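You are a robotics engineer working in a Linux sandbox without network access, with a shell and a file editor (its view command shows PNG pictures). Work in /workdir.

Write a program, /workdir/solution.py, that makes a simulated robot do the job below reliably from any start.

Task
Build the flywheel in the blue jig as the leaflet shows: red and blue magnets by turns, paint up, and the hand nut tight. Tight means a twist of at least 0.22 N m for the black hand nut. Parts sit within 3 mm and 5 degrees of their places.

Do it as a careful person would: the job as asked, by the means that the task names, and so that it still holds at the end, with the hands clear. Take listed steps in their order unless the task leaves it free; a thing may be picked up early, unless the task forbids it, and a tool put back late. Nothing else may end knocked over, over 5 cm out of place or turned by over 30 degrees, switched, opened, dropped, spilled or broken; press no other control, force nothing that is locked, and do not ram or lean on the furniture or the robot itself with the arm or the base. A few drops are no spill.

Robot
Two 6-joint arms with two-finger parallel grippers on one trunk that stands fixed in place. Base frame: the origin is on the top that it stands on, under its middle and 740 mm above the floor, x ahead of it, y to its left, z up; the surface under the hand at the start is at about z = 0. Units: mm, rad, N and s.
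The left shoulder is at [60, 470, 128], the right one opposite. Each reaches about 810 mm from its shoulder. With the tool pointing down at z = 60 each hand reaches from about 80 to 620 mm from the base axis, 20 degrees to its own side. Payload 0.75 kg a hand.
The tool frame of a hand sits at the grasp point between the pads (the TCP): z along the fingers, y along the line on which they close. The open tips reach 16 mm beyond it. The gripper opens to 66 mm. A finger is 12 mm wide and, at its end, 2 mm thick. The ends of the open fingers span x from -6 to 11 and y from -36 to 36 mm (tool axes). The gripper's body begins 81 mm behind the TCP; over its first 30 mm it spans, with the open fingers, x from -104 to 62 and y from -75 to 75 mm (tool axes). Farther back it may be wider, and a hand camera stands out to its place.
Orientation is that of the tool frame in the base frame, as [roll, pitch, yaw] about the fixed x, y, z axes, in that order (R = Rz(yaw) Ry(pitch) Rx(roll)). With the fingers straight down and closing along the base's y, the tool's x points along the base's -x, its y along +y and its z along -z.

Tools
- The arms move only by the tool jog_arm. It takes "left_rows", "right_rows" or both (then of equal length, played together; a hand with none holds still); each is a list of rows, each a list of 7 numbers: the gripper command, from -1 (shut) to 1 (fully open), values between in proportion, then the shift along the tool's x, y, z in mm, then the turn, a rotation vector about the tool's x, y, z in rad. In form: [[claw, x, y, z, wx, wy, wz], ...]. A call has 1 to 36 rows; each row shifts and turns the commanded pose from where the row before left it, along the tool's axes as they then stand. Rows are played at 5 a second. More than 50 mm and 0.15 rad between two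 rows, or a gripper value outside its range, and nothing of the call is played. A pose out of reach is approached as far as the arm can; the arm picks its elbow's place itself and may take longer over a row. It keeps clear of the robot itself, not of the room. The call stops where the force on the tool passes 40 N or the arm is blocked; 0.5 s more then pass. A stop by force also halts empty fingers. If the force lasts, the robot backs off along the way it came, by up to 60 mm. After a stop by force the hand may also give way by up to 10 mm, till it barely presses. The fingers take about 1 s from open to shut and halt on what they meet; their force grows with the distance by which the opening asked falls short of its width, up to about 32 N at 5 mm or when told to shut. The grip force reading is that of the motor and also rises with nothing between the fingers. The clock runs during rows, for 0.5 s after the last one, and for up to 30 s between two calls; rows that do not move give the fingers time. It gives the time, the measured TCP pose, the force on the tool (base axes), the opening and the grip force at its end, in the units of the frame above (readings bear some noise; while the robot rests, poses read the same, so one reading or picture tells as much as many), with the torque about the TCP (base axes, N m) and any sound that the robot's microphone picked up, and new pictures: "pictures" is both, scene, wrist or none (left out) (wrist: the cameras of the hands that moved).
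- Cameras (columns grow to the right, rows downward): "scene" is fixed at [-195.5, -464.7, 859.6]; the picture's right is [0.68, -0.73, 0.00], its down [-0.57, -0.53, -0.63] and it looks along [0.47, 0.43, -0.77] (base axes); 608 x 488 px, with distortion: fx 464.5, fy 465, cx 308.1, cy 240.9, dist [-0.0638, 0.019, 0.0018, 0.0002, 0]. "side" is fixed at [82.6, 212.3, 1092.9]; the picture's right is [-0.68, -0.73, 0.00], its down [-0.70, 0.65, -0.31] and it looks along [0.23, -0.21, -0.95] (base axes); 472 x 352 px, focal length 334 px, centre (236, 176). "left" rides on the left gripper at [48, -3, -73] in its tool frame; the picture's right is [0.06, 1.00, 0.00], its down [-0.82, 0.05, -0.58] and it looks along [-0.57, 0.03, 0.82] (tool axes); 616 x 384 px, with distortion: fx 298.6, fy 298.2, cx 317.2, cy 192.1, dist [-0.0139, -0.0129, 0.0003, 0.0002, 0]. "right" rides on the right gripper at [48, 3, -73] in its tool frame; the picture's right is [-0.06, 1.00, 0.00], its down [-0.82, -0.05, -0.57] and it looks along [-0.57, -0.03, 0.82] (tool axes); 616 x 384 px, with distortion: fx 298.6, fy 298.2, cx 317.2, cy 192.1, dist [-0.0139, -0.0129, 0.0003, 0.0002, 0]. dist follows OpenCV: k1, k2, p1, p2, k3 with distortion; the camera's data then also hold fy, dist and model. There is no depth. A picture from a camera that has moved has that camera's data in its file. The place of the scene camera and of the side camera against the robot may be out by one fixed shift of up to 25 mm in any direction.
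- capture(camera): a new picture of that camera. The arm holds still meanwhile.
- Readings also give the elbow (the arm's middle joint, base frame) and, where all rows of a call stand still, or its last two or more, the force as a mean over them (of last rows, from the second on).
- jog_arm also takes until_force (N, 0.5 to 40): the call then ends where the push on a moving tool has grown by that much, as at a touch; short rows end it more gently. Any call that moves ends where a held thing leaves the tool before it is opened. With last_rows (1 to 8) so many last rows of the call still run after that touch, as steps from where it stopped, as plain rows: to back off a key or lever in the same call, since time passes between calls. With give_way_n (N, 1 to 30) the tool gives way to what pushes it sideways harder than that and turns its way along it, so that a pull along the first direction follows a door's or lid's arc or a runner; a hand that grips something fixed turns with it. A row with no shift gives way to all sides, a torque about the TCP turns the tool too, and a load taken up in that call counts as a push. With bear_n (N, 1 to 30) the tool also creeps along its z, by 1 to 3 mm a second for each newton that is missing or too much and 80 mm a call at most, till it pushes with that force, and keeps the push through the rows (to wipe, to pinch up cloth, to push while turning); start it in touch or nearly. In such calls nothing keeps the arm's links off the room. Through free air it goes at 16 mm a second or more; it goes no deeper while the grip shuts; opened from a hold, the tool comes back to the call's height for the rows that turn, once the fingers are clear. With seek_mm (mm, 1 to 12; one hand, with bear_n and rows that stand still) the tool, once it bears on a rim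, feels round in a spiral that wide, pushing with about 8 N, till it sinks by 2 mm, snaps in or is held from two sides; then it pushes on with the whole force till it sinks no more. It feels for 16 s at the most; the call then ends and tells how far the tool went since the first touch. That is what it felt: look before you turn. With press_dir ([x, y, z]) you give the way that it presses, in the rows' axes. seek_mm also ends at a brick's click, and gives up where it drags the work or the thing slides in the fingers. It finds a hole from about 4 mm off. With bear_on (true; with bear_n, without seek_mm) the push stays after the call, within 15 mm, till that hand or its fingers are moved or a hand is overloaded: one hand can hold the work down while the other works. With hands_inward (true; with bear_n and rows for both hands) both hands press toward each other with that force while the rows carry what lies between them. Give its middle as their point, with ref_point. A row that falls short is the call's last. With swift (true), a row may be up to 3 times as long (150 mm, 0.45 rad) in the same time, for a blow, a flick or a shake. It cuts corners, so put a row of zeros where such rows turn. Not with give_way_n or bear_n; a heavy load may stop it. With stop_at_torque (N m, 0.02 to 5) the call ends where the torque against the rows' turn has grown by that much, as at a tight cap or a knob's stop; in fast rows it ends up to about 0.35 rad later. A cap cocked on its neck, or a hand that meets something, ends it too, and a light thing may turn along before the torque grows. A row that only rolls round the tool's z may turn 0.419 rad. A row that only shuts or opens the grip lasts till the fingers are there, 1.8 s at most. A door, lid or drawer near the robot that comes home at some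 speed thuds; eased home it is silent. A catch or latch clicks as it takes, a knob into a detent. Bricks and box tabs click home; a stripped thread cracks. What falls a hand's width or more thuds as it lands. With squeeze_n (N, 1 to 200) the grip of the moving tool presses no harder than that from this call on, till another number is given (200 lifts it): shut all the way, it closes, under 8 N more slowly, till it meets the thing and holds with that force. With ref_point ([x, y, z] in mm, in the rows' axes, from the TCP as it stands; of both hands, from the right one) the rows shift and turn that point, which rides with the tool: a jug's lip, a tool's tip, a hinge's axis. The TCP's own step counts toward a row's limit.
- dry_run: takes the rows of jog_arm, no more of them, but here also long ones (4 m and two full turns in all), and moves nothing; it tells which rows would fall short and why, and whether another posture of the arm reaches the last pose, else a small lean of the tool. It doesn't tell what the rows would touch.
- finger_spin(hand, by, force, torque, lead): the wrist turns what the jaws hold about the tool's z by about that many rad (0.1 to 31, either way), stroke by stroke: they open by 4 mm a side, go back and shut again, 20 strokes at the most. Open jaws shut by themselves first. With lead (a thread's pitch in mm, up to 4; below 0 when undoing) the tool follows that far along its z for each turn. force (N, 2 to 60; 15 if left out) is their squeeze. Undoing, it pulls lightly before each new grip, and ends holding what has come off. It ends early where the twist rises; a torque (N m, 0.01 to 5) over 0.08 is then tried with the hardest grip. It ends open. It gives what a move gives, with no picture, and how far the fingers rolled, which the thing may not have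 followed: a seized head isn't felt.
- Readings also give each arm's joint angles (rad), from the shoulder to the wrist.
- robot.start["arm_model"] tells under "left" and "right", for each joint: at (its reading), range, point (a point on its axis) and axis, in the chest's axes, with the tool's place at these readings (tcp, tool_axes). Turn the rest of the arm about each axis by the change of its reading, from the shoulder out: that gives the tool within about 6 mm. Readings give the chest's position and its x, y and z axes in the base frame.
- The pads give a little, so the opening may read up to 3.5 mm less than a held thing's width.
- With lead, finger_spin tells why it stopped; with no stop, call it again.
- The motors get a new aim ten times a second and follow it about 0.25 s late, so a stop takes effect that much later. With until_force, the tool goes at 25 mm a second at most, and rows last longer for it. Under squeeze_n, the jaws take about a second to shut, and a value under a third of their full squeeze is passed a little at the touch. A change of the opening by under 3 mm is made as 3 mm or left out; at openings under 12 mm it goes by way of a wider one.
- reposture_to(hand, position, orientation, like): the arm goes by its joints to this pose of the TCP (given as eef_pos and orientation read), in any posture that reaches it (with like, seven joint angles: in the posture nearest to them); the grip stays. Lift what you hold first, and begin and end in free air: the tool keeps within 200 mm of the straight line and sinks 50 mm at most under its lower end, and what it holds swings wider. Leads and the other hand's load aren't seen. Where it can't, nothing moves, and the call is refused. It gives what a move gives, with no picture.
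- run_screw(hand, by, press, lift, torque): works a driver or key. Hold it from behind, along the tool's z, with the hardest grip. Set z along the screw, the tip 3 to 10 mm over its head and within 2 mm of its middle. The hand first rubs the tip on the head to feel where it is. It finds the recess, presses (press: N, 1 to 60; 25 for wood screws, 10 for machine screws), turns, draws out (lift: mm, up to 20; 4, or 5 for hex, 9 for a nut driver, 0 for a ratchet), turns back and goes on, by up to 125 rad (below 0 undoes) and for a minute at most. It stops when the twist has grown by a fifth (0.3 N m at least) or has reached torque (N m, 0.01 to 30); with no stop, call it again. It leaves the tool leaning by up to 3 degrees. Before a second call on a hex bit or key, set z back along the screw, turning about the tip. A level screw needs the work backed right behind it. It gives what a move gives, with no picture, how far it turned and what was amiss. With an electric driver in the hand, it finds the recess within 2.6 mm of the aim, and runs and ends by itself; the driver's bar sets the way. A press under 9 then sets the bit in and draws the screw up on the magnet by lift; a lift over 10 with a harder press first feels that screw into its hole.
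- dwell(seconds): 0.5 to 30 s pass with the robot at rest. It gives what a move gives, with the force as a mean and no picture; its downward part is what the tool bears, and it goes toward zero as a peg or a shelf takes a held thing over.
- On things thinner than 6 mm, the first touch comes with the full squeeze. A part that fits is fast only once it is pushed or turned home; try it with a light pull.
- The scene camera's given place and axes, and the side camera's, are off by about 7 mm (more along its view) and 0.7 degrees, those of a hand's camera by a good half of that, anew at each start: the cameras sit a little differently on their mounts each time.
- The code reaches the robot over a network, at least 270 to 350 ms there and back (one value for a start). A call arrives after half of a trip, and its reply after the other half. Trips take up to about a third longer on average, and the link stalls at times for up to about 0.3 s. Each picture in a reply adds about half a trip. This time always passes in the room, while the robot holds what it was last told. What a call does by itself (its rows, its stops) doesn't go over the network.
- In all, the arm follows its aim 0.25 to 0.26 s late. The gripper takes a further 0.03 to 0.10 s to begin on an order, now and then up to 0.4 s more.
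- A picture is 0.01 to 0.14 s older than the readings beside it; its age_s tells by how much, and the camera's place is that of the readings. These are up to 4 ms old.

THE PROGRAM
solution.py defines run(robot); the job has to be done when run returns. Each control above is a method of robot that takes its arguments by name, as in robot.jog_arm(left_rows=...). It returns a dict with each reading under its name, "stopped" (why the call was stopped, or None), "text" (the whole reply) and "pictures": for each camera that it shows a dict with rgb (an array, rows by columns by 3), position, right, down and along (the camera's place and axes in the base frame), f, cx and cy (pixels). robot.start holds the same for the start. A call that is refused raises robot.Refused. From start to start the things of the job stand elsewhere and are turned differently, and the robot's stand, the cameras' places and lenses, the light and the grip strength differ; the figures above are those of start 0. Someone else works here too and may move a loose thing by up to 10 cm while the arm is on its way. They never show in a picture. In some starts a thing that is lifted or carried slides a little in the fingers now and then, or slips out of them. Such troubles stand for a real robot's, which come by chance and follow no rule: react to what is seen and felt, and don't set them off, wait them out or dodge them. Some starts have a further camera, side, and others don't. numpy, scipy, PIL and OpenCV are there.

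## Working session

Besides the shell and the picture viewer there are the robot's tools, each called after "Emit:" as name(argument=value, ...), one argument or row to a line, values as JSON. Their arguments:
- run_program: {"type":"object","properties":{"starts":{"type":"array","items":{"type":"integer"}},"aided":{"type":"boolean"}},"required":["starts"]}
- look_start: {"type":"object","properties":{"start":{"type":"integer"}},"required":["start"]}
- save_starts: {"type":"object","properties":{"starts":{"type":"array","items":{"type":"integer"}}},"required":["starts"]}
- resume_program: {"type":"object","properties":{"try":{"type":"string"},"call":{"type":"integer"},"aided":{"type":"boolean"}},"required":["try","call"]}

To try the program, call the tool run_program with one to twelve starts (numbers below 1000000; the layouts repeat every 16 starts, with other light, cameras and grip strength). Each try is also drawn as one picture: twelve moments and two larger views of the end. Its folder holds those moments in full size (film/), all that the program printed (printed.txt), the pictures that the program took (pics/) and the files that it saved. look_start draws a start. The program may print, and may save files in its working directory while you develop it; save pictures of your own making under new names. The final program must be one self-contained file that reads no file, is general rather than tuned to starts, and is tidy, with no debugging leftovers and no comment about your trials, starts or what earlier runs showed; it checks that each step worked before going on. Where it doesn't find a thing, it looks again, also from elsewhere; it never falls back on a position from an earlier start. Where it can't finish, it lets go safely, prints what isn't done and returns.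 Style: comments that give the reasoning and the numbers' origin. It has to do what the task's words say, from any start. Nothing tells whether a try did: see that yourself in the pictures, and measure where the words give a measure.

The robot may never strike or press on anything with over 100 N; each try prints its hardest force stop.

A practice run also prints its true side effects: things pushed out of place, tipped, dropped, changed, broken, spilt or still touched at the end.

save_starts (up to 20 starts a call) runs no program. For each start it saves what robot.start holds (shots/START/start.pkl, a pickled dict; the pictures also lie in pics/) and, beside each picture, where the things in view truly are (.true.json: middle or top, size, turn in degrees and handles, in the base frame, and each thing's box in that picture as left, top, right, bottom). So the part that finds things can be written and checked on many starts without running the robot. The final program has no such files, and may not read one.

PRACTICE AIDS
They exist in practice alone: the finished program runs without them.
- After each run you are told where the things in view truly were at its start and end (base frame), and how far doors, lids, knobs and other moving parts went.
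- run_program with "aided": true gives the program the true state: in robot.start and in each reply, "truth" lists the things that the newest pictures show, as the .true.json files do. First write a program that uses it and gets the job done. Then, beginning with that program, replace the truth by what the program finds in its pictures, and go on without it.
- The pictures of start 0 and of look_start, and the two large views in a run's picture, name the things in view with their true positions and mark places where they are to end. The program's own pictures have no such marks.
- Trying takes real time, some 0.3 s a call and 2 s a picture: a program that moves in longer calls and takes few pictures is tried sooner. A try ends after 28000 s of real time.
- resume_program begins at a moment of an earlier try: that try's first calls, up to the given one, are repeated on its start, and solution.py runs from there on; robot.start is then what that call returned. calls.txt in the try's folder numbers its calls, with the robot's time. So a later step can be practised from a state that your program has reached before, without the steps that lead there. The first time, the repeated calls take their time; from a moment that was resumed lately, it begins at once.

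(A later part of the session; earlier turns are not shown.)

```bash
cd /workdir; wc -l src/*.py dev/*.py; cat src/a_geometry.py
```

```text
   185 src/a_geometry.py
   259 src/b_shapes.py
   286 src/c_vision.py
   122 src/d_calibration.py
   203 src/e_arms.py
    78 src/f_parts.py
   206 src/g_bench.py
    12 dev/a.py
    67 dev/cal1.py
    47 dev/cal2.py
    28 dev/core.py
    71 dev/eng.py
    17 dev/kin.py
    39 dev/lib0.py
    92 dev/lib1.py
    40 dev/m2.py
    34 dev/m3.py
    11 dev/m4.py
    26 dev/m5.py
    53 dev/m6.py
    27 dev/meas.py
    17 dev/mont.py
    40 dev/off.py
    45 dev/pfit.py
    13 dev/prep.py
    11 dev/show.py
    15 dev/t1.py
    49 dev/t2.py
    25 dev/t3.py
    36 dev/t4.py
    36 dev/t5.py
  2190 total
"""Builds the flywheel in the blue jig.

The arms are soft and their readings are degrees off, while the parts fit with
under half a millimetre of play. So everything is measured with the hand
cameras, by fitting edge models of the parts, and the same fits calibrate the
arms as the work goes on. Each part is found, looked at, gripped, measured in
the fingers, set in, and checked in its seat before the next is begun.

Units are mm and rad. A pose is a 4 x 4 matrix; most functions take stacks.
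"""
from dataclasses import dataclass
from functools import cached_property

import cv2
import numpy as np
from scipy.spatial.transform import Rotation

DEG = np.pi / 180
UP = np.array([0., 0., 1.])


# ---------------------------------------------------------------- geometry

def rot(axis, angle):
    """Turn about the x (0), y (1) or z (2) axis."""
    angle = np.asarray(angle, float)
    M = np.tile(np.eye(4), angle.shape + (1, 1))
    i, j = (axis + 1) % 3, (axis + 2) % 3
    M[..., i, i] = M[..., j, j] = np.cos(angle)
    M[..., j, i] = np.sin(angle)
    M[..., i, j] = -M[..., j, i]
    return M


def shift(x=0., y=0., z=0.):
    p = np.stack(np.broadcast_arrays(x, y, z), -1)
    M = np.tile(np.eye(4), p.shape[:-1] + (1, 1))
    M[..., :3, 3] = p
    return M


def inverse(M):
    out = M.copy()
    out[..., :3, :3] = M[..., :3, :3].swapaxes(-1, -2)
    out[..., :3, 3:] = -out[..., :3, :3] @ M[..., :3, 3:]
    return out


def apply(M, points):
    """Points (3 or n x 3) carried by a pose or by each of a stack of poses."""
    points = np.asarray(points, float)
    if points.ndim == 1:
        return M[..., :3, :3] @ points + M[..., :3, 3]
    return points @ M[..., :3, :3].swapaxes(-1, -2) + M[..., None, :3, 3]


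def norm(v):
    return np.linalg.norm(v, axis=-1)


def unit(v):
    return v / (norm(v)[..., None] + 1e-12)


def nudged(M, d, about=(0, 0, 0)):
    """M shifted by d[:3] and turned by d[3:], in outer axes, about its own point `about`."""
    out = np.eye(4)
    out[:3, :3] = Rotation.from_rotvec(d[3:]).as_matrix() @ M[:3, :3]
    out[:3, 3] = apply(M, about) + d[:3] - out[:3, :3] @ about
    return out


def difference(A, B, about=(0, 0, 0)):
    """The nudge that takes A to B."""
    turn = Rotation.from_matrix(B[..., :3, :3] @ A[..., :3, :3].swapaxes(-1, -2))
    return np.concatenate([apply(B, about) - apply(A, about), turn.as_rotvec()], -1)


def tilt(M):
    return np.arccos(np.clip(M[..., 2, 2], -1, 1))


def heading(M):
    """Turn about the vertical of a pose that is roughly upright."""
    return np.arctan2(M[..., 1, 0] - M[..., 0, 1], M[..., 0, 0] + M[..., 1, 1])


def wrapped(angle, period=2 * np.pi):
    return (angle + period / 2) % period - period / 2


def spread(across, along, lean, turn):
    """Standard deviations of a pose: across and along z (mm), lean and turn about z (degrees)."""
    return np.array([across, across, along, lean * DEG, lean * DEG, turn * DEG], float)


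def grid(*axes):
    return np.stack(np.meshgrid(*axes, indexing="ij"), -1).reshape(-1, len(axes))


def downward(yaw, pitch):
    """Tool turned fingers down; with yaw 0 its camera looks ahead, and pitch lifts the tips ahead."""
    return rot(2, yaw) @ rot(1, np.pi - np.asarray(pitch))


# -------------------------------------------------------------- kinematics
# Link lengths and joint ranges are those of robot.start["arm_model"].

SIDE = {"left": 1, "right": -1}
SHOULDER = {hand: np.array([60., 470. * side, 128.]) for hand, side in SIDE.items()}
AXES = (2, 1, 1, 2, 1, 2)
LINKS = shift(*np.array([[0, 0, 0], [0, 0, 0], [59.55, 0, 300], [0, 0, 200], [0, 0, 100], [0, 0, 200]]).T)
UPPER_ARM, ELBOW_OFFSET = np.hypot(59.55, 300), np.arctan2(59.55, 300)
FOREARM, HAND_LENGTH = 300., 200.
# The wrist's pitch is kept positive and off its singularity, so that there is one posture per pose.
JOINT_LOW = np.array([-3.054, -1.815, ELBOW_OFFSET + .1, -1.9, .15, -3.054])
JOINT_HIGH = np.array([3.054, 1.222, 3.107, 1.9, 2.199, 3.054])


def joint_frames(hand, q):
    """The frame of each joint, from the shoulder out. The last is the tool's."""
    M, frames = shift(*SHOULDER[hand]), []
    for j in range(6):
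        M = M @ LINKS[j] @ rot(AXES[j], q[..., j])
        frames.append(M)
    return np.stack(frames, -3)


def forward(hand, q):
    return joint_frames(hand, q)[..., 5, :, :]


def two_links(r, z):
    """Shoulder and elbow angles, elbow up, for a wrist r out and z up from the shoulder."""
    bend = np.arccos(np.clip((r * r + z * z - UPPER_ARM ** 2 - FOREARM ** 2) / (2 * UPPER_ARM * FOREARM), -1, 1))
    lead = np.arctan2(FOREARM * np.sin(bend), UPPER_ARM + FOREARM * np.cos(bend))
    return np.arctan2(r, z) - lead - ELBOW_OFFSET, bend + ELBOW_OFFSET


def solve_joints(hand, M):
    wrist = M[..., :3, 3] - HAND_LENGTH * M[..., :3, 2] - SHOULDER[hand]
    q1 = np.arctan2(wrist[..., 1], wrist[..., 0])
    q2, q3 = two_links(norm(wrist[..., :2]), wrist[..., 2])
    W = rot(1, -q2 - q3) @ rot(2, -q1) @ M
    return np.stack([q1, q2, q3, np.arctan2(W[..., 1, 2], W[..., 0, 2]), tilt(W),
                     np.arctan2(W[..., 2, 1], -W[..., 2, 0])], -1)


def joint_margin(q):
    """How far the joints are from their limits; negative where the pose is out of reach."""
    return np.minimum(q - JOINT_LOW, JOINT_HIGH - q).min(-1)


def to_polar(q):
    """Joints as wrist bearing, radius and height plus three hand angles. Moves that are
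    straight in these keep the hand upright and in reach, and never wind the wrist."""
    upper, fore = q[..., 1] + ELBOW_OFFSET, q[..., 1] + q[..., 2]
    return np.stack([q[..., 0], UPPER_ARM * np.sin(upper) + FOREARM * np.sin(fore),
                     UPPER_ARM * np.cos(upper) + FOREARM * np.cos(fore),
                     q[..., 3], fore + q[..., 4], q[..., 5]], -1)


def from_polar(c):
    q2, q3 = two_links(c[..., 1], c[..., 2])
    return np.stack([c[..., 0], q2, q3, c[..., 3], c[..., 4] - q2 - q3, c[..., 5]], -1)


# Rough masses (kg) of such an arm's links, each with its joint and its middle in that joint's frame.
MASSES = ((1, (30, 0, 206), .8), (2, (0, 0, 105), .32), (3, (0, 0, 50), .41),
          (4, (0, 0, 40), .11), (5, (-15, 0, -115), .75))


def joint_axes(frames):
    return np.stack([frames[..., j, :3, AXES[j]] for j in range(6)], -2)


def weight_torques(hand, q):
    """What the arm's own weight puts on each joint, in N m. Sag and friction grow with it."""
    frames = joint_frames(hand, q)
    axes, torques = joint_axes(frames), np.zeros(q.shape)
    for link, middle, mass in MASSES:
        lever = apply(frames[..., link, :, :], middle)[..., None, :] - frames[..., :3, 3]
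        turning = lever[..., 0] * axes[..., 1] - lever[..., 1] * axes[..., 0]
        torques += 9.81e-3 * mass * turning * (np.arange(6) <= link)
    return torques
```

```bash
cd /workdir; cat src/b_shapes.py src/c_vision.py
```

```text
# ------------------------------------------------------------------ shapes
# All sizes were measured by fitting these models to close-ups from several sides.
# A part's origin is the middle of its underside, as it sits in the flywheel.

ANY_RADIUS = (0, 0, -1e4, 1e4)


def tube(r0, r1, z0, z1, x=0., y=0., cuts=()):
    """A solid is up to six planes (normal, offset) and a ring (middle, inner and outer radius)."""
    return [(0, 0, -1, -z0), (0, 0, 1, z1), *cuts], (x, y, r0 or -1e4, r1)


def block(x0, x1, y0, y1, z0, z1, place=np.eye(4)):
    normals = np.vstack([-np.eye(3), np.eye(3)]) @ place[:3, :3].T
    return np.c_[normals, np.array([-x0, -y0, -z0, x1, y1, z1]) + normals @ place[:3, 3]], ANY_RADIUS


def arc(r, z, x=0., y=0., span=(0, 2 * np.pi), step=3.):
    """Edges are rows of a point and the edge's direction there."""
    n = max(3, round(r * (span[1] - span[0]) / step))
    a = span[0] + (span[1] - span[0]) * (np.arange(n) + .5) / n
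    return np.c_[x + r * np.cos(a), y + r * np.sin(a), np.full(n, z), -np.sin(a), np.cos(a), np.zeros(n)]


def line(a, b, step=3.):
    a, b = np.array(a, float), np.array(b, float)
    n = max(2, round(norm(b - a) / step))
    return np.c_[a + np.outer((np.arange(n) + .5) / n, b - a), np.tile(unit(b - a), (n, 1))]


def rectangle(x0, x1, y0, y1, z, step=4.):
    corners = [(x0, y0, z), (x1, y0, z), (x1, y1, z), (x0, y1, z)]
    return np.vstack([line(corners[i - 1], corners[i], step) for i in range(4)])


def carried(M, edges):
    return np.c_[apply(M, edges[:, :3]), edges[:, 3:] @ M[:3, :3].T]


def repeated(edges, n, first=0.):
    return np.vstack([carried(rot(2, first + 2 * np.pi * k / n), edges) for k in range(n)])


class Shape:
    """Solids (for hiding and for collisions), sharp edges, barrels (r, z0, z1) whose outline
    depends on the eye, and spots of known colour on the surface."""

    def __init__(self, solids, edges=(), barrels=(), spots=None):
        self.planes = np.tile([0, 0, 1, 1e4], (len(solids), 6, 1))
        for planes, (given, _) in zip(self.planes, solids):
            planes[:len(given)] = np.array(given) / norm(np.array(given)[:, :3])[:, None]
        self.rings = np.array([ring for _, ring in solids], float)
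        self.edges = np.vstack([np.zeros((0, 6)), *edges])
        self.barrels, self.spots = barrels, {c: np.array(p, float)[:, :3] for c, p in (spots or {}).items()}
        points = self.edges[:, :3] if len(self.edges) else np.zeros((1, 3))
        self.corners, self.middle = points, (points.min(0) + points.max(0)) / 2
        self.radius = norm(points - self.middle).max() if len(self.edges) else np.inf

    def outline(self, eye):
        edges = [self.edges]
        for r, z0, z1 in self.barrels:
            half = np.arccos(min(r / (norm(eye[:2]) + 1e-9), 1))
            if half > .3:
                side = line((r, 0, z0), (r, 0, z1), max(1.2, r / 12))
                edges += [carried(rot(2, np.arctan2(eye[1], eye[0]) + a), side) for a in (-half, half)]
        return np.vstack(edges)

    def distance(self, points):
        """Lower bound on the distance to the shape; negative inside it."""
        flat = points.reshape(-1, 3)
        best = np.full(len(flat), np.inf)
        for planes, (x, y, r0, r1) in zip(self.planes, self.rings):
            d = (planes[:, :3] @ flat.T - planes[:, 3:]).max(0)
            r = np.hypot(flat[:, 0] - x, flat[:, 1] - y)
            best = np.minimum(best, np.maximum(d, np.maximum(r - r1, r0 - r)))
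        return best.reshape(points.shape[:-1])

    def hides(self, points, eye, skin=.12):
        """Whether the shape, less a skin so that it spares its own edges, lies between point and eye."""
        rays = eye - points
        room = self.planes[..., 3:] - skin - self.planes[..., :3] @ points.T
        rate = self.planes[..., :3] @ rays.T + 1e-9
        t = room / rate
        enter = np.maximum(np.where(rate < 0, t, 0).max(1), 0)
        leave = np.minimum(np.where(rate > 0, t, 1).min(1), 1)
        start = points[:, :2] - self.rings[:, None, :2]
        a, b, c = (rays[:, :2] ** 2).sum(-1) + 1e-9, (start * rays[:, :2]).sum(-1), (start ** 2).sum(-1)
        first, last, least = (np.sqrt(abs(a * t * t + 2 * b * t + c))
                              for t in (enter, leave, np.clip(-b / a, enter, leave)))
        return ((enter < leave) & (least < self.rings[:, 3:] - skin)
                & (np.maximum(first, last) > self.rings[:, 2:3] + skin)).any(0)


def rivet_holes(r, z):
    return repeated(arc(r, z, 27, step=1.8), 6, 30 * DEG)


PLATE_TOP, DISC_TOP, SHAFT_TOP, STUD_TOP = 16., 32., 59., 87.
JIG = Shape(
    [block(-80, 80, -80, 80, 0, PLATE_TOP), tube(0, 59.1, 0, DISC_TOP), tube(0, 12.8, 0, DISC_TOP + 3),
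     tube(0, 8.5, 0, SHAFT_TOP - 2), tube(0, 4, 0, STUD_TOP), block(-11.2, 0, -2, 2, 0, DISC_TOP + 21)],
    [rectangle(-79.9, 79.9, -79.9, 79.9, PLATE_TOP, 6), arc(59.1, DISC_TOP, step=4), rivet_holes(3.8, DISC_TOP)],
    spots={"blue": np.vstack([rectangle(-72, 72, -72, 72, PLATE_TOP, 24), repeated(arc(78, PLATE_TOP, span=(.6, 1), step=10), 4)])})
JIG.corners = np.vstack([JIG.corners, grid([-80, 80], [-80, 80], [0]), (0, 0, STUD_TOP)])

CUP = Shape(
    [tube(52.2, 55.5, 0, 32), tube(53.6, 55, 0, 34), tube(13.4, 55.5, 0, 4)],
    [arc(55.3, 33.3, step=5), arc(55.3, .5, step=6), arc(13.4, 4), rivet_holes(3.4, 4),
     repeated(arc(2.45, 4, 39.2, step=1), 2)],
    [(55.5, 3, 31)], {"brass": np.vstack([arc(20, 4, step=12), arc(46, 4, step=20), arc(55.5, 17, step=20)])})

HUB = Shape(
    [tube(8.83, 36, 0, 5), tube(8.83, 15.45, 0, 24)],
    [arc(36.2, 5, step=4), arc(36.2, 0, step=5), rivet_holes(3.3, 5), arc(15.45, 24),
     arc(8.83, 24, span=(-2.85, 2.85), step=2), line((-8.8, 2.4, 24), (-11.7, 2.4, 24), .7),
     line((-8.8, -2.4, 24), (-11.7, -2.4, 24), .7), line((-11.7, -2.2, 24), (-11.7, 2.2, 24), .7)],
    [(15.45, 8, 23)], {"grey": np.vstack([arc(33, 5, step=14), arc(13.5, 24, step=10)])})

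RIVET = Shape(
    [tube(0, 5.5, 17, 21.3), tube(0, 4.8, 17, 22), tube(0, 3, 2.5, 17), tube(0, 1.8, 0, 17)],
    [arc(4.8, 22, step=1.3), arc(5.5, 17, step=1.5), arc(1.8, 0, step=2)],
    [(5.5, 17.3, 21), (3, 3, 17)])

RIB = np.vstack([line((51.5, s, 3), (51.5, s, 21), 4) for s in (-2, 2)]
                + [line((45.5, s, 22), (51.5, s, 22), 1.6) for s in (-2, 2)] + [line((51.5, -1.6, 23), (51.5, 1.6, 23))])
CAGE = Shape(
    [tube(42.6, 44.6, 0, 26), tube(42.6, 51.5, 0, 1.5)]
    + [block(43, 51.5, -2, 2, 0, 22, rot(2, (22.5 + 45 * k) * DEG)) for k in range(8)],
    [arc(51.5, .7, step=5), arc(44.6, 25.5, step=5), arc(42.6, 0, step=5), repeated(RIB, 8, 22.5 * DEG)],
    spots={"green": np.vstack([arc(42.6, 13, step=16), arc(43.6, 26, step=16), repeated(arc(44.6, 13, span=(-.2, .2)), 8),
                               repeated(line((47, 0, 22), (50, 0, 22)), 8, 22.5 * DEG)])})

# A magnet is an arc of the ring that the eight make; its origin is the arc's middle and x points outward.
POCKET_RADIUS, MAGNET_ANGLE = 48.4, 18.55 * DEG


def magnet_shape(colour):
    a, x = MAGNET_ANGLE, -POCKET_RADIUS
    inner, outer = POCKET_RADIUS - 3, POCKET_RADIUS + 3
    edges = [arc(r, z, x, span=(-a, a), step=2.5) for r in (inner, outer) for z in (0, 11, 24)]
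    spots = {colour: [arc(POCKET_RADIUS, 24, x, span=(-.9 * a, .9 * a), step=4)], "black": []}
    for name, z in ((colour, 20), (colour, 15), ("black", 7), ("black", 3)):
        spots[name] += [arc(r, z, x, span=(-.9 * a, .9 * a), step=6) for r in (inner, outer)]
    spots["black"].append(arc(POCKET_RADIUS, 0, x, span=(-.9 * a, .9 * a), step=4))
    for end in (-a, a):
        face = [line((inner, 0, z), (outer, 0, z), 2) for z in (0, 11, 24)]
        face += [line((r, 0, 0), (r, 0, 24), 2.5) for r in (inner, outer)]
        edges.append(carried(shift(x) @ rot(2, end), np.vstack(face)))
    ends = [(-np.sin(a), s * np.cos(a), 0, POCKET_RADIUS * np.sin(a)) for s in (-1, 1)]
    return Shape([tube(inner, outer, 0, 24, x, cuts=ends)], edges, spots={c: np.vstack(p) for c, p in spots.items()})


LINER = Shape(
    [tube(40, 42, 0, 15), tube(40.4, 47.5, 14.5, 16)],
    [arc(47.5, 15.6, step=4), arc(40.4, 16, step=4), arc(40, 0, step=5), arc(41.6, 0, step=5)], [(42, 3, 13)])

BAR_END = np.arcsin(12 / 50.5)
BAR = Shape(
    [tube(4.4, 50.5, 0, 12, cuts=[(0, -1, 0, 12), (0, 1, 0, 12)])],
    [arc(4.4, z, step=1.5) for z in (0, 12)]
    + [repeated(np.vstack([line((-49, 12, z), (49, 12, z), 4), arc(50.5, z, span=(-BAR_END, BAR_END), step=2)]), 2)
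       for z in (0, 12)],
    spots={"orange": np.vstack([rectangle(-45, 45, -8, 8, z, 12) for z in (0, 12)] + [rectangle(-49, 49, -12, 12, 6, 12)])})

# The nut's knob is a disc with six lobes, the first along x, over a brass boss.
NUT_RADIUS = 18.3
NUT = Shape(
    [tube(4.3, 15, 8, 22), tube(4, 8.5, 0, 9)]
    + [block(10, NUT_RADIUS - .3, -4, 4, 8, 22, rot(2, 60 * k * DEG)) for k in range(6)],
    [arc(4.3, 22, step=2), arc(8.5, 0)]
    + [repeated(arc(NUT_RADIUS, z, span=(-13 * DEG, 13 * DEG), step=1.8), 6) for z in (8, 22)]
    + [repeated(arc(6.55, z, 21.55, span=(130 * DEG, 230 * DEG), step=2), 6, 30 * DEG) for z in (8, 22)],
    spots={"black": np.vstack([arc(8, 22, step=8), arc(13, 22, step=8), arc(13, 8, step=8),
                               repeated(line((NUT_RADIUS, 0, 11), (NUT_RADIUS, 0, 19), 4), 6)])})


def rack_shape(half_x, half_y, top, openings):
    """A tray with a flange at each end that is screwed down in its corners."""
    ends = half_x + 17.7
    shape = Shape([block(-half_x, half_x, -half_y, half_y, 0, top), block(-ends, ends, -half_y, half_y, 0, FLANGE_TOP)],
                  [rectangle(-half_x, half_x, -half_y, half_y, top, 6), rectangle(-ends, ends, -half_y, half_y, FLANGE_TOP, 8),
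                   *openings])
    shape.screws = np.c_[grid([9.5 - ends, ends - 9.5], [9 - half_y, half_y - 9]), np.full(4, FLANGE_TOP + 1)]
    return shape


FLANGE_TOP = 5.5
SLOTS, SOCKETS = grid([-63, -21, 21, 63], [-28, 28]), grid([-40, 0, 40], [-18, 18])
MAGNET_RACK = rack_shape(75, 52, 15, [rectangle(x - 4.5, x + 4.5, y - 17.1, y + 17.1, 15, 5) for x, y in SLOTS])
RIVET_RACK = rack_shape(52.1, 30, 15, [arc(3.2, 15, x, y, step=1.8) for x, y in SOCKETS])


def leaflet_shape(lean=30 * DEG, half=210., height=310.):
    """The board on its wedge; the origin is the middle of its foot, x points away from the reader.
    Its marks are the frame, the panels' lines and the dark blue jigs in the last two panels."""
    board = rot(1, lean)

    def strokes(*corners):
        return carried(board, np.vstack([line((0, *a), (0, *b), 7) for a, b in zip(corners, corners[1:])]))

    edges = [strokes((half, 185), (half, 0), (-half, 0), (-half, 185)), strokes((-5.4, 36), (-68.7, 13.4), (-96.5, 60)),
             strokes((-118, 11.4), (-186.7, 11.4), (-186.7, 80), (-118, 80), (-118, 11.4))]
    edges += [strokes((y, 7), (y, 181)) for y in (-101, 0, 101)] + [strokes((-202, z), (202, z)) for z in (94, 181)]
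    blue = np.vstack([grid([0], [-124, -181], [18, 31, 60, 74]), [(0, -20, 37), (0, -64, 22), (0, -78, 41), (0, -88, 57)]])
    wedge = [(0, 0, -1, 0), (0, 0, 1, height * np.cos(lean)), (1, 0, 0, 190), (0, 1, 0, half), (0, -1, 0, half),
             (-np.cos(lean), 0, np.sin(lean), 0)]
    shape = Shape([(wedge, ANY_RADIUS)], edges, spots={"blue": apply(board, blue)})
    shape.corners = np.vstack([apply(board, grid([0], [-half, half], [0, height])), grid([190], [-half, half], [0])])
    return shape


LEAFLET = leaflet_shape()

# Fingers, in the tool frame: where the pads end, and how the faces slope back from there.
TIP, PAD_NEAR, PAD_FAR, TIP_THICKNESS = 14.6, 9.1, -.9, 1.63
NEAR_SLOPE, FAR_SLOPE, OUTER_SLOPE, INNER_SLOPE = .197, .36, .457, .1
PAD_MIDDLE = (PAD_NEAR + PAD_FAR) / 2
FULL_OPENING = 66.


def finger_point(opening, side, near, outer, back):
    """A point `back` mm from the tip; `near` (the camera's side) and `outer` run from 0 to 1 across the blade."""
    x = near * (PAD_NEAR + NEAR_SLOPE * back) + (1 - near) * (PAD_FAR - FAR_SLOPE * back)
    y = outer * (TIP_THICKNESS + OUTER_SLOPE * back) + (1 - outer) * INNER_SLOPE * back
    return np.stack([x, side * (opening / 2 - .12 + y), TIP - back], -1)


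def finger_shape(opening):
    solids, edges, y = [], [], opening / 2 - .12
    for s in (-1, 1):
        solids.append(([(0, 0, 1, TIP), (0, 0, -1, 66), (1, 0, NEAR_SLOPE, PAD_NEAR + NEAR_SLOPE * TIP),
                        (-1, 0, FAR_SLOPE, FAR_SLOPE * TIP - PAD_FAR), (0, -s, -INNER_SLOPE, -y - INNER_SLOPE * TIP),
                        (0, s, OUTER_SLOPE, y + TIP_THICKNESS + OUTER_SLOPE * TIP)], ANY_RADIUS))
        solids.append(block(-40, 27.5, *sorted((s * (y + 5), s * (y + 60))), -66, -36))  # the finger's root
        edges += [line(finger_point(opening, s, 0, 0, 0), finger_point(opening, s, 1, 0, 0), 1),
                  line(finger_point(opening, s, 0, 0, 0), finger_point(opening, s, 0, 0, 45), 2),
                  line(finger_point(opening, s, 1, 1, 0), finger_point(opening, s, 1, 1, 35), 2)]
    return Shape(solids, edges)


def finger_hulls(opening):
    """Corners of convex bodies round what the camera sees of the fingers: a blade and a root each."""
    for side in (-1, 1):
        yield finger_point(opening, side, *grid([0, 1], [0, 1], [0, 66]).T)
        yield np.vstack([grid([-30, 27.5], side * (opening / 2 + np.array([8, 60])), [-55, -36]),
                         [finger_point(opening, side, near, 1, 28) for near in (0, 1)]])


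def hand_points(opening):
    """Points all over the hand, for collisions. The body's size is that of the robot's description."""
    backs = [0, 2.5, 5, 8, 12, 16, 21, 27, 34, 42, 52, 66]
    blades = finger_point(opening, *grid([-1, 1], [0, .33, .67, 1], [0, 1], backs).T)
    roots = grid([-40, -18, 5, 27.5], np.outer([-1, 1], opening / 2 + np.array([6, 24, 42])).ravel(), [-36, -58])
    body = grid(np.linspace(-104, 62, 8), np.linspace(-75, 75, 7), [-81, -115])
    housings = np.vstack([grid([-135, -80], [-25, 25], [-100, -150]), grid([35, 66], [-22, 22], [-62])])
    wrist = grid([-45, 0, 45], [-45, 0, 45], [-160, -200, -240])
    return np.vstack([blades, roots, body, housings, wrist])


# ------------------------------------------------------------------ vision

DIRECTIONS = 8
# Hue (degrees: middle, half width), least saturation, and brightness (least, most) relative to the table.
COLOURS = {"red": (0, 11, .5, .15, 9), "orange": (22, 11, .6, .2, 9), "brass": (47, 14, .35, .2, 9),
           "green": (140, 30, .3, .12, 9), "blue": (218, 22, .27, .14, 9),
           "cream": (58, 25, .1, .6, 1.5), "black": (0, 360, -1, -1, .33), "grey": (0, 360, -1, .08, .72)}
# How far (px) from the model an edge is looked for, round by round.
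FINE, COARSE = (2.5, 2, 1.5, 1.2, 1, .8, .8), (6, 5, 4, 3, 2.5, 2, 1.5, 1.2, 1, .8, .8)


def sample(image, uv):
    """The image's values at pixel positions of any shape, interpolated; 0 outside it."""
    flat = uv.reshape(-1, 2).astype(np.float32)
    rows = np.vstack([flat, np.zeros((256 - len(flat) % 256, 2), np.float32)]).reshape(-1, 256, 2)
    values = cv2.remap(image, rows, None, cv2.INTER_LINEAR).reshape(rows.shape[0] * 256, -1)
    return values[:len(flat)].reshape(uv.shape[:-1] + image.shape[2:])


def step_up(value, at, width):
    return np.clip((value - at) / width + .5, 0, 1)


class Picture:
    """One picture with its lens, and what is worked out from it. `pose` is the camera's, and
    `free` marks the pixels that the fingers don't cover."""

    def __init__(self, data):
        self.rgb = data["rgb"]
        self.focal = np.array([data["f"], data.get("fy", data["f"])], float)
        self.centre = np.array([data["cx"], data["cy"]], float)
        self.lens = np.array(data.get("dist", np.zeros(5)), float)
        self.pose = shift(*data["position"])
        self.pose[:3, :3] = Rotation.from_matrix(np.array([data["right"], data["down"], data["along"]]).T).as_matrix()
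        self.free = np.ones(self.rgb.shape[:2], np.uint8)
        self.maps = {}

    def forget(self):
        """Drops what is quickly worked out again, to save memory."""
        self.maps = {}
        for name in ("gradients", "hsv"):
            self.__dict__.pop(name, None)

    def pixels(self, points):
        """Where points given in the camera's frame show."""
        x = points[..., :2] / np.maximum(points[..., 2:], 1)
        r2, k = np.minimum((x * x).sum(-1, keepdims=True), 2.5), self.lens
        x = x * (1 + k[0] * r2 + k[1] * r2 * r2) + 2 * x[..., :1] * x[..., 1:] * k[[2, 3]] + (r2 + 2 * x * x) * k[[3, 2]]
        return x * self.focal + self.centre

    def project(self, points):
        return self.pixels(apply(inverse(self.pose), points))

    def rays(self, uv):
        """Lines of sight in the camera's frame, scaled to depth 1."""
        x = ((np.asarray(uv, float) - self.centre) / self.focal).reshape(-1, 1, 2)
        x = cv2.undistortPoints(x, np.eye(3), self.lens).reshape(np.shape(uv))
        return np.concatenate([x, np.ones(x.shape[:-1] + (1,))], -1)

    def ground(self, uv, z):
        """Where the lines of sight through these pixels meet the height z."""
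        rays = self.rays(uv) @ self.pose[:3, :3].T
        return self.pose[:3, 3] + rays * (z - self.pose[2, 3]) / np.minimum(rays[..., 2:], -1e-3)

    def inside(self, uv, border=3):
        return ((uv > border) & (uv < np.array(self.rgb.shape[1::-1]) - 1 - border)).all(-1)

    def sees(self, points):
        uv = self.project(points)
        return self.inside(uv) & (sample(self.free, uv) > 0)

    def cover(self, corners, mask=None, grow=2):
        """Clears the mask (by default `free`) over the convex body with these corners, given in the camera's frame."""
        corners = corners[corners[:, 2] > 8]
        if len(corners) > 2:
            hull = cv2.convexHull(np.clip(self.pixels(corners), -5e3, 5e3).round().astype(np.int32))
            cv2.fillConvexPoly(self.free if mask is None else mask, hull, 0)
            cv2.polylines(self.free if mask is None else mask, [hull], True, 0, 2 * grow + 1)

    @cached_property
    def gradients(self):
        """Colour gradients (x, y) at a fine and a coarse scale. Shadows and stains are as steep
        at both, true edges only at the fine one."""
        image = self.rgb.astype(np.float32)
        blurred = [cv2.GaussianBlur(image, (0, 0), sigma) for sigma in (.6, 2.5)]
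        return [[cv2.Sobel(b, -1, dx, 1 - dx, scale=1 / 8) for dx in (1, 0)] for b in blurred]

    @cached_property
    def faintest(self):
        """The gradient that counts as half an edge: a little over the grain of this camera."""
        grain = np.median(abs(self.gradients[0][0][::4, ::4] - self.gradients[1][0][::4, ::4]))
        return max(.7, 2.2 * grain)

    @cached_property
    def edge_maps(self):
        """For each direction of the normal, how surely (0 to 255) a sharp edge runs within a pixel."""
        strengths = []
        x, y = np.meshgrid(np.arange(-3., 4), np.arange(-3., 4))
        mean = np.full((1, 3), 1 / 3)
        for a in np.arange(DIRECTIONS) * np.pi / DIRECTIONS:
            c, s = np.cos(a), np.sin(a)
            along = np.exp(-(x * c + y * s) ** 2 / .4 - (y * c - x * s) ** 2 / 4).astype(np.float32)
            fine, coarse = (cv2.addWeighted(gx, c, gy, s, 0) for gx, gy in self.gradients)
            fine = cv2.filter2D(fine, -1, along / along.sum())
            strengths.append([cv2.sqrt(cv2.transform(g * g, mean)) for g in (fine, coarse)])
        strongest = np.max([fine for fine, _ in strengths], 0) + 1e-3
        maps = []
        for fine, coarse in strengths:
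            sharp = np.maximum(fine - coarse, 0) ** 2
            aligned = np.square(np.square(np.square(fine / strongest)))
            sure = 255 * aligned * sharp / (sharp + self.faintest ** 2)
            maps.append(cv2.GaussianBlur(cv2.dilate(sure, np.ones((3, 3))) * .6 + sure * .4, (0, 0), .6).astype(np.uint8))
        return np.array(maps)

    @cached_property
    def hsv(self):
        """Hue, saturation and brightness, with the table (the common pale colour) taken as white."""
        some = self.rgb[::6, ::6][self.free[::6, ::6] > 0].astype(np.float32)
        level = some.max(1)
        pale = some[(some.min(1) > .7 * level) & (level >= np.median(level))]
        white = np.median(pale, 0) if len(pale) > 30 else np.full(3, 170)
        return cv2.cvtColor(cv2.blur(self.rgb, (3, 3)).astype(np.float32) / white.astype(np.float32), cv2.COLOR_RGB2HSV)

    def colour(self, name):
        """How surely (0 to 255) each pixel has that colour."""
        if name not in self.maps:
            middle, half, least, darkest, brightest = COLOURS[name]
            hue, saturation, value = cv2.split(self.hsv)
            sure = (step_up(-abs(wrapped(hue - middle, 360)), -half, 8) * step_up(saturation, least, .15)
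                    * step_up(value, darkest, .08) * step_up(-value, -brightest, .15))
            if least < 0:  # the neutral tones; the colour of very dark pixels is mostly grain
                sure *= step_up(-saturation * value, -.13, .08)
            self.maps[name] = (255 * sure).astype(np.uint8)
        return self.maps[name]


class Sighting:
    """A rigid group of shapes in one picture.

    `camera` is the camera's pose in the frame in which poses are given (the table's, or the tool's
    for a held part). `members` are (shape, pose in the group) and `screens` (shape, pose) are things
    that may hide them. For a held part the fingers are among the screens, as some of it is in front."""

    def __init__(self, picture, camera, members, screens=(), held=False):
        self.picture, self.to_camera, self.eye = picture, inverse(camera), camera[:3, 3]
        self.members = [(members, np.eye(4))] if isinstance(members, Shape) else members
        self.screens, self.held = screens, held
        self.middle = apply(self.members[0][1], self.members[0][0].middle)
        self.radius = self.members[0][0].radius

    def unhidden(self, pose, points):
        """Which of these points of the group show."""
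        world = apply(pose, points)
        shown = np.ones(len(points), bool)
        for shape, place in [(s, pose @ p) for s, p in self.members] + list(self.screens):
            back = inverse(place)
            shown &= ~shape.hides(apply(back, world), apply(back, self.eye))
        return shown

    def edges(self, pose):
        eye = apply(inverse(pose), self.eye)
        edges = np.vstack([carried(p, s.outline(apply(inverse(p), eye))) for s, p in self.members])
        end_on = abs((unit(eye - edges[:, :3]) * edges[:, 3:]).sum(1)) > .97
        return edges[self.unhidden(pose, edges[:, :3]) & ~end_on]

    def spots(self, pose):
        found = []
        for shape, place in self.members:
            for colour, points in shape.spots.items():
                points = apply(place, points)
                found.append((colour, points[self.unhidden(pose, points)]))
        return found

    def drawn(self, pose, edges):
        """Pixel positions and normals of edges."""
        M = self.to_camera @ pose
        uv = self.picture.pixels(apply(M, edges[:, :3]))
        along = unit(self.picture.pixels(apply(M, edges[:, :3] + .1 * edges[:, 3:])) - uv)
        return uv, along[:, ::-1] * (-1, 1)

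    def usable(self, uv):
        return self.picture.inside(uv) & (self.held | (sample(self.picture.free, uv) > 0))

    def slide(self, pose, reach):
        """Slides the group's image by up to `reach` mm. Returns the best likeness (0 to 1) and the pose for it."""
        picture, M = self.picture, self.to_camera @ pose
        middle = apply(M, self.middle)
        r = int(np.clip(reach * picture.focal[0] / max(middle[2], 30), 1, 90))
        stride = 1 + r // 24
        uv, normals = self.drawn(pose, self.edges(pose))
        bins = np.round(np.arctan2(normals[:, 1], normals[:, 0]) * DIRECTIONS / np.pi).astype(int) % DIRECTIONS
        edge_terms = [(picture.edge_maps[k], uv[bins == k]) for k in range(DIRECTIONS)]
        colour_terms = [(picture.colour(c), picture.pixels(apply(M, p))) for c, p in self.spots(pose)]
        likeness = self.mean_of(edge_terms, r, stride)
        if colour_terms:
            likeness = likeness * (.25 + .75 * self.mean_of(colour_terms, r, stride))
        row, column = np.unravel_index(likeness.argmax(), likeness.shape)
        ray = picture.rays(picture.pixels(middle) + stride * np.array([column, row]) - r)
        # A held part keeps its distance from the camera, a resting one its height.
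        level = UP if self.held else self.to_camera[:3, 2]
        move = ray * (middle @ level) / (ray @ level + 1e-9) - middle
        return likeness.max(), shift(*self.to_camera[:3, :3].T @ move) @ pose

    def mean_of(self, terms, r, stride):
        """For each shift, the mean of the maps under their points. A point that can't be seen counts
        as a little against, so that a mere corner that happens to fit doesn't win."""
        height, width = self.picture.free.shape
        steps = np.arange(-r, r + 1, stride)
        total, seen, count = np.zeros((2, len(steps), len(steps))), 0, 0
        total, seen = total
        for image, uv in terms:
            count += len(uv)
            if len(uv):
                u, v = (np.clip(uv[:, i], -999, 1999).round().astype(int)[:, None] + steps for i in (0, 1))
                ok = ((v >= 2) & (v < height - 2))[:, :, None] & ((u >= 2) & (u < width - 2))[:, None, :]
                index = np.clip(v, 0, height - 1)[:, :, None] * width + np.clip(u, 0, width - 1)[:, None, :]
                if not self.held:
                    ok &= self.picture.free.take(index) > 0
                total += (image.take(index) * ok).sum(0) / 255
                seen += ok.sum(0)
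        return total / (.75 * seen + .25 * count + 1)

    def search(self, poses, reach, keep=1):
        """The likeliest of the poses, each slid into place, as (likeness, pose), best first.
        The look of a thing changes as it slides, so the better ones are drawn anew and slid again."""
        found = sorted((self.slide(pose, reach) for pose in poses), key=lambda f: -f[0])
        if reach > 4:
            found = sorted((self.slide(pose, 3) for _, pose in found[:max(keep, 8)]), key=lambda f: -f[0])
        return found[:keep]

    def match(self, uv, normals, tolerance):
        """For each model point, the way along its normal to the likeliest edge, and its weight (0 to 1)."""
        steps = np.arange(-1, 1.01, 1 / round(5 * max(tolerance, 1))) * 2.5 * max(tolerance, 1)
        at = uv[:, None] + normals[:, None] * steps[:, None]
        along = normals[:, None, ::-1] * (-1.2, 1.2)

        def slope(gradient, points):
            return sample(gradient[0], points) * normals[:, None, :1] + sample(gradient[1], points) * normals[:, None, 1:]

        fine = norm(sum(slope(self.picture.gradients[0], at + k * along) for k in (-1, 0, 1))) / 3 ** 1.5
        coarse = norm(slope(self.picture.gradients[1], at)) / 3 ** .5
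        before, peak, after = fine[:, :-2], fine[:, 1:-1], fine[:, 2:]
        between = np.clip(.5 * (before - after) / np.minimum(before - 2 * peak + after, -1e-6), -1, 1)
        offsets = steps[1:-1] + between * (steps[1] - steps[0])
        sharp = np.maximum(peak - coarse[:, 1:-1], 0) ** 2
        weights = ((peak >= before) & (peak > after)) * np.exp(-.5 * (offsets / tolerance) ** 2)
        weights *= sharp / (sharp + (1.5 * self.picture.faintest) ** 2)
        best = np.arange(len(uv)), weights.argmax(1)
        return offsets[best], weights[best]

    def refine(self, pose, sigma, prior=None, tolerances=FINE):
        """Fits the edges, starting at `pose`, while `sigma` holds the group near `prior`."""
        prior = pose if prior is None else prior
        fit, edges = Fit(pose), None
        for i, tolerance in enumerate(tolerances):
            if i % 3 == 0:
                edges = self.edges(pose)
                shown = len(edges)
                edges = edges[self.usable(self.drawn(pose, edges)[0])]
            if len(edges) < 8:
                return Fit(pose)
            uv, normals = self.drawn(pose, edges)
            offsets, weights = self.match(uv, normals, tolerance)
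            points = apply(pose, edges[:, :3])
            moved = self.picture.pixels(apply(self.to_camera, points + .01 * np.eye(3)[:, None]))
            by_shift = ((moved - uv) * normals).sum(-1).T / .01
            J = np.c_[by_shift, np.cross(points - apply(pose, self.middle), by_shift)]
            # Neighbouring points share their errors, so each counts as good to no better than the tolerance.
            weighted = J.T * weights / tolerance ** 2
            information, pull = weighted @ J, weighted @ offsets
            step = np.linalg.solve(information + np.diag(sigma ** -2.),
                                   pull + difference(pose, prior, self.middle) / sigma ** 2)
            pose = nudged(pose, step, self.middle)
            fit = Fit(pose, weights.mean(), len(edges) / shown, information, pull - information @ step)
        return fit


class Fit:
    """A fitted pose; the share of the edges in view that were found (`support`), and the share of the
    edges that were in view (`seen`). `information` and `pull` keep what the picture alone says."""

    def __init__(self, pose, support=0., seen=0., information=None, pull=None):
        self.pose, self.support, self.seen = pose, support, seen
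        self.information, self.pull = information, pull
```

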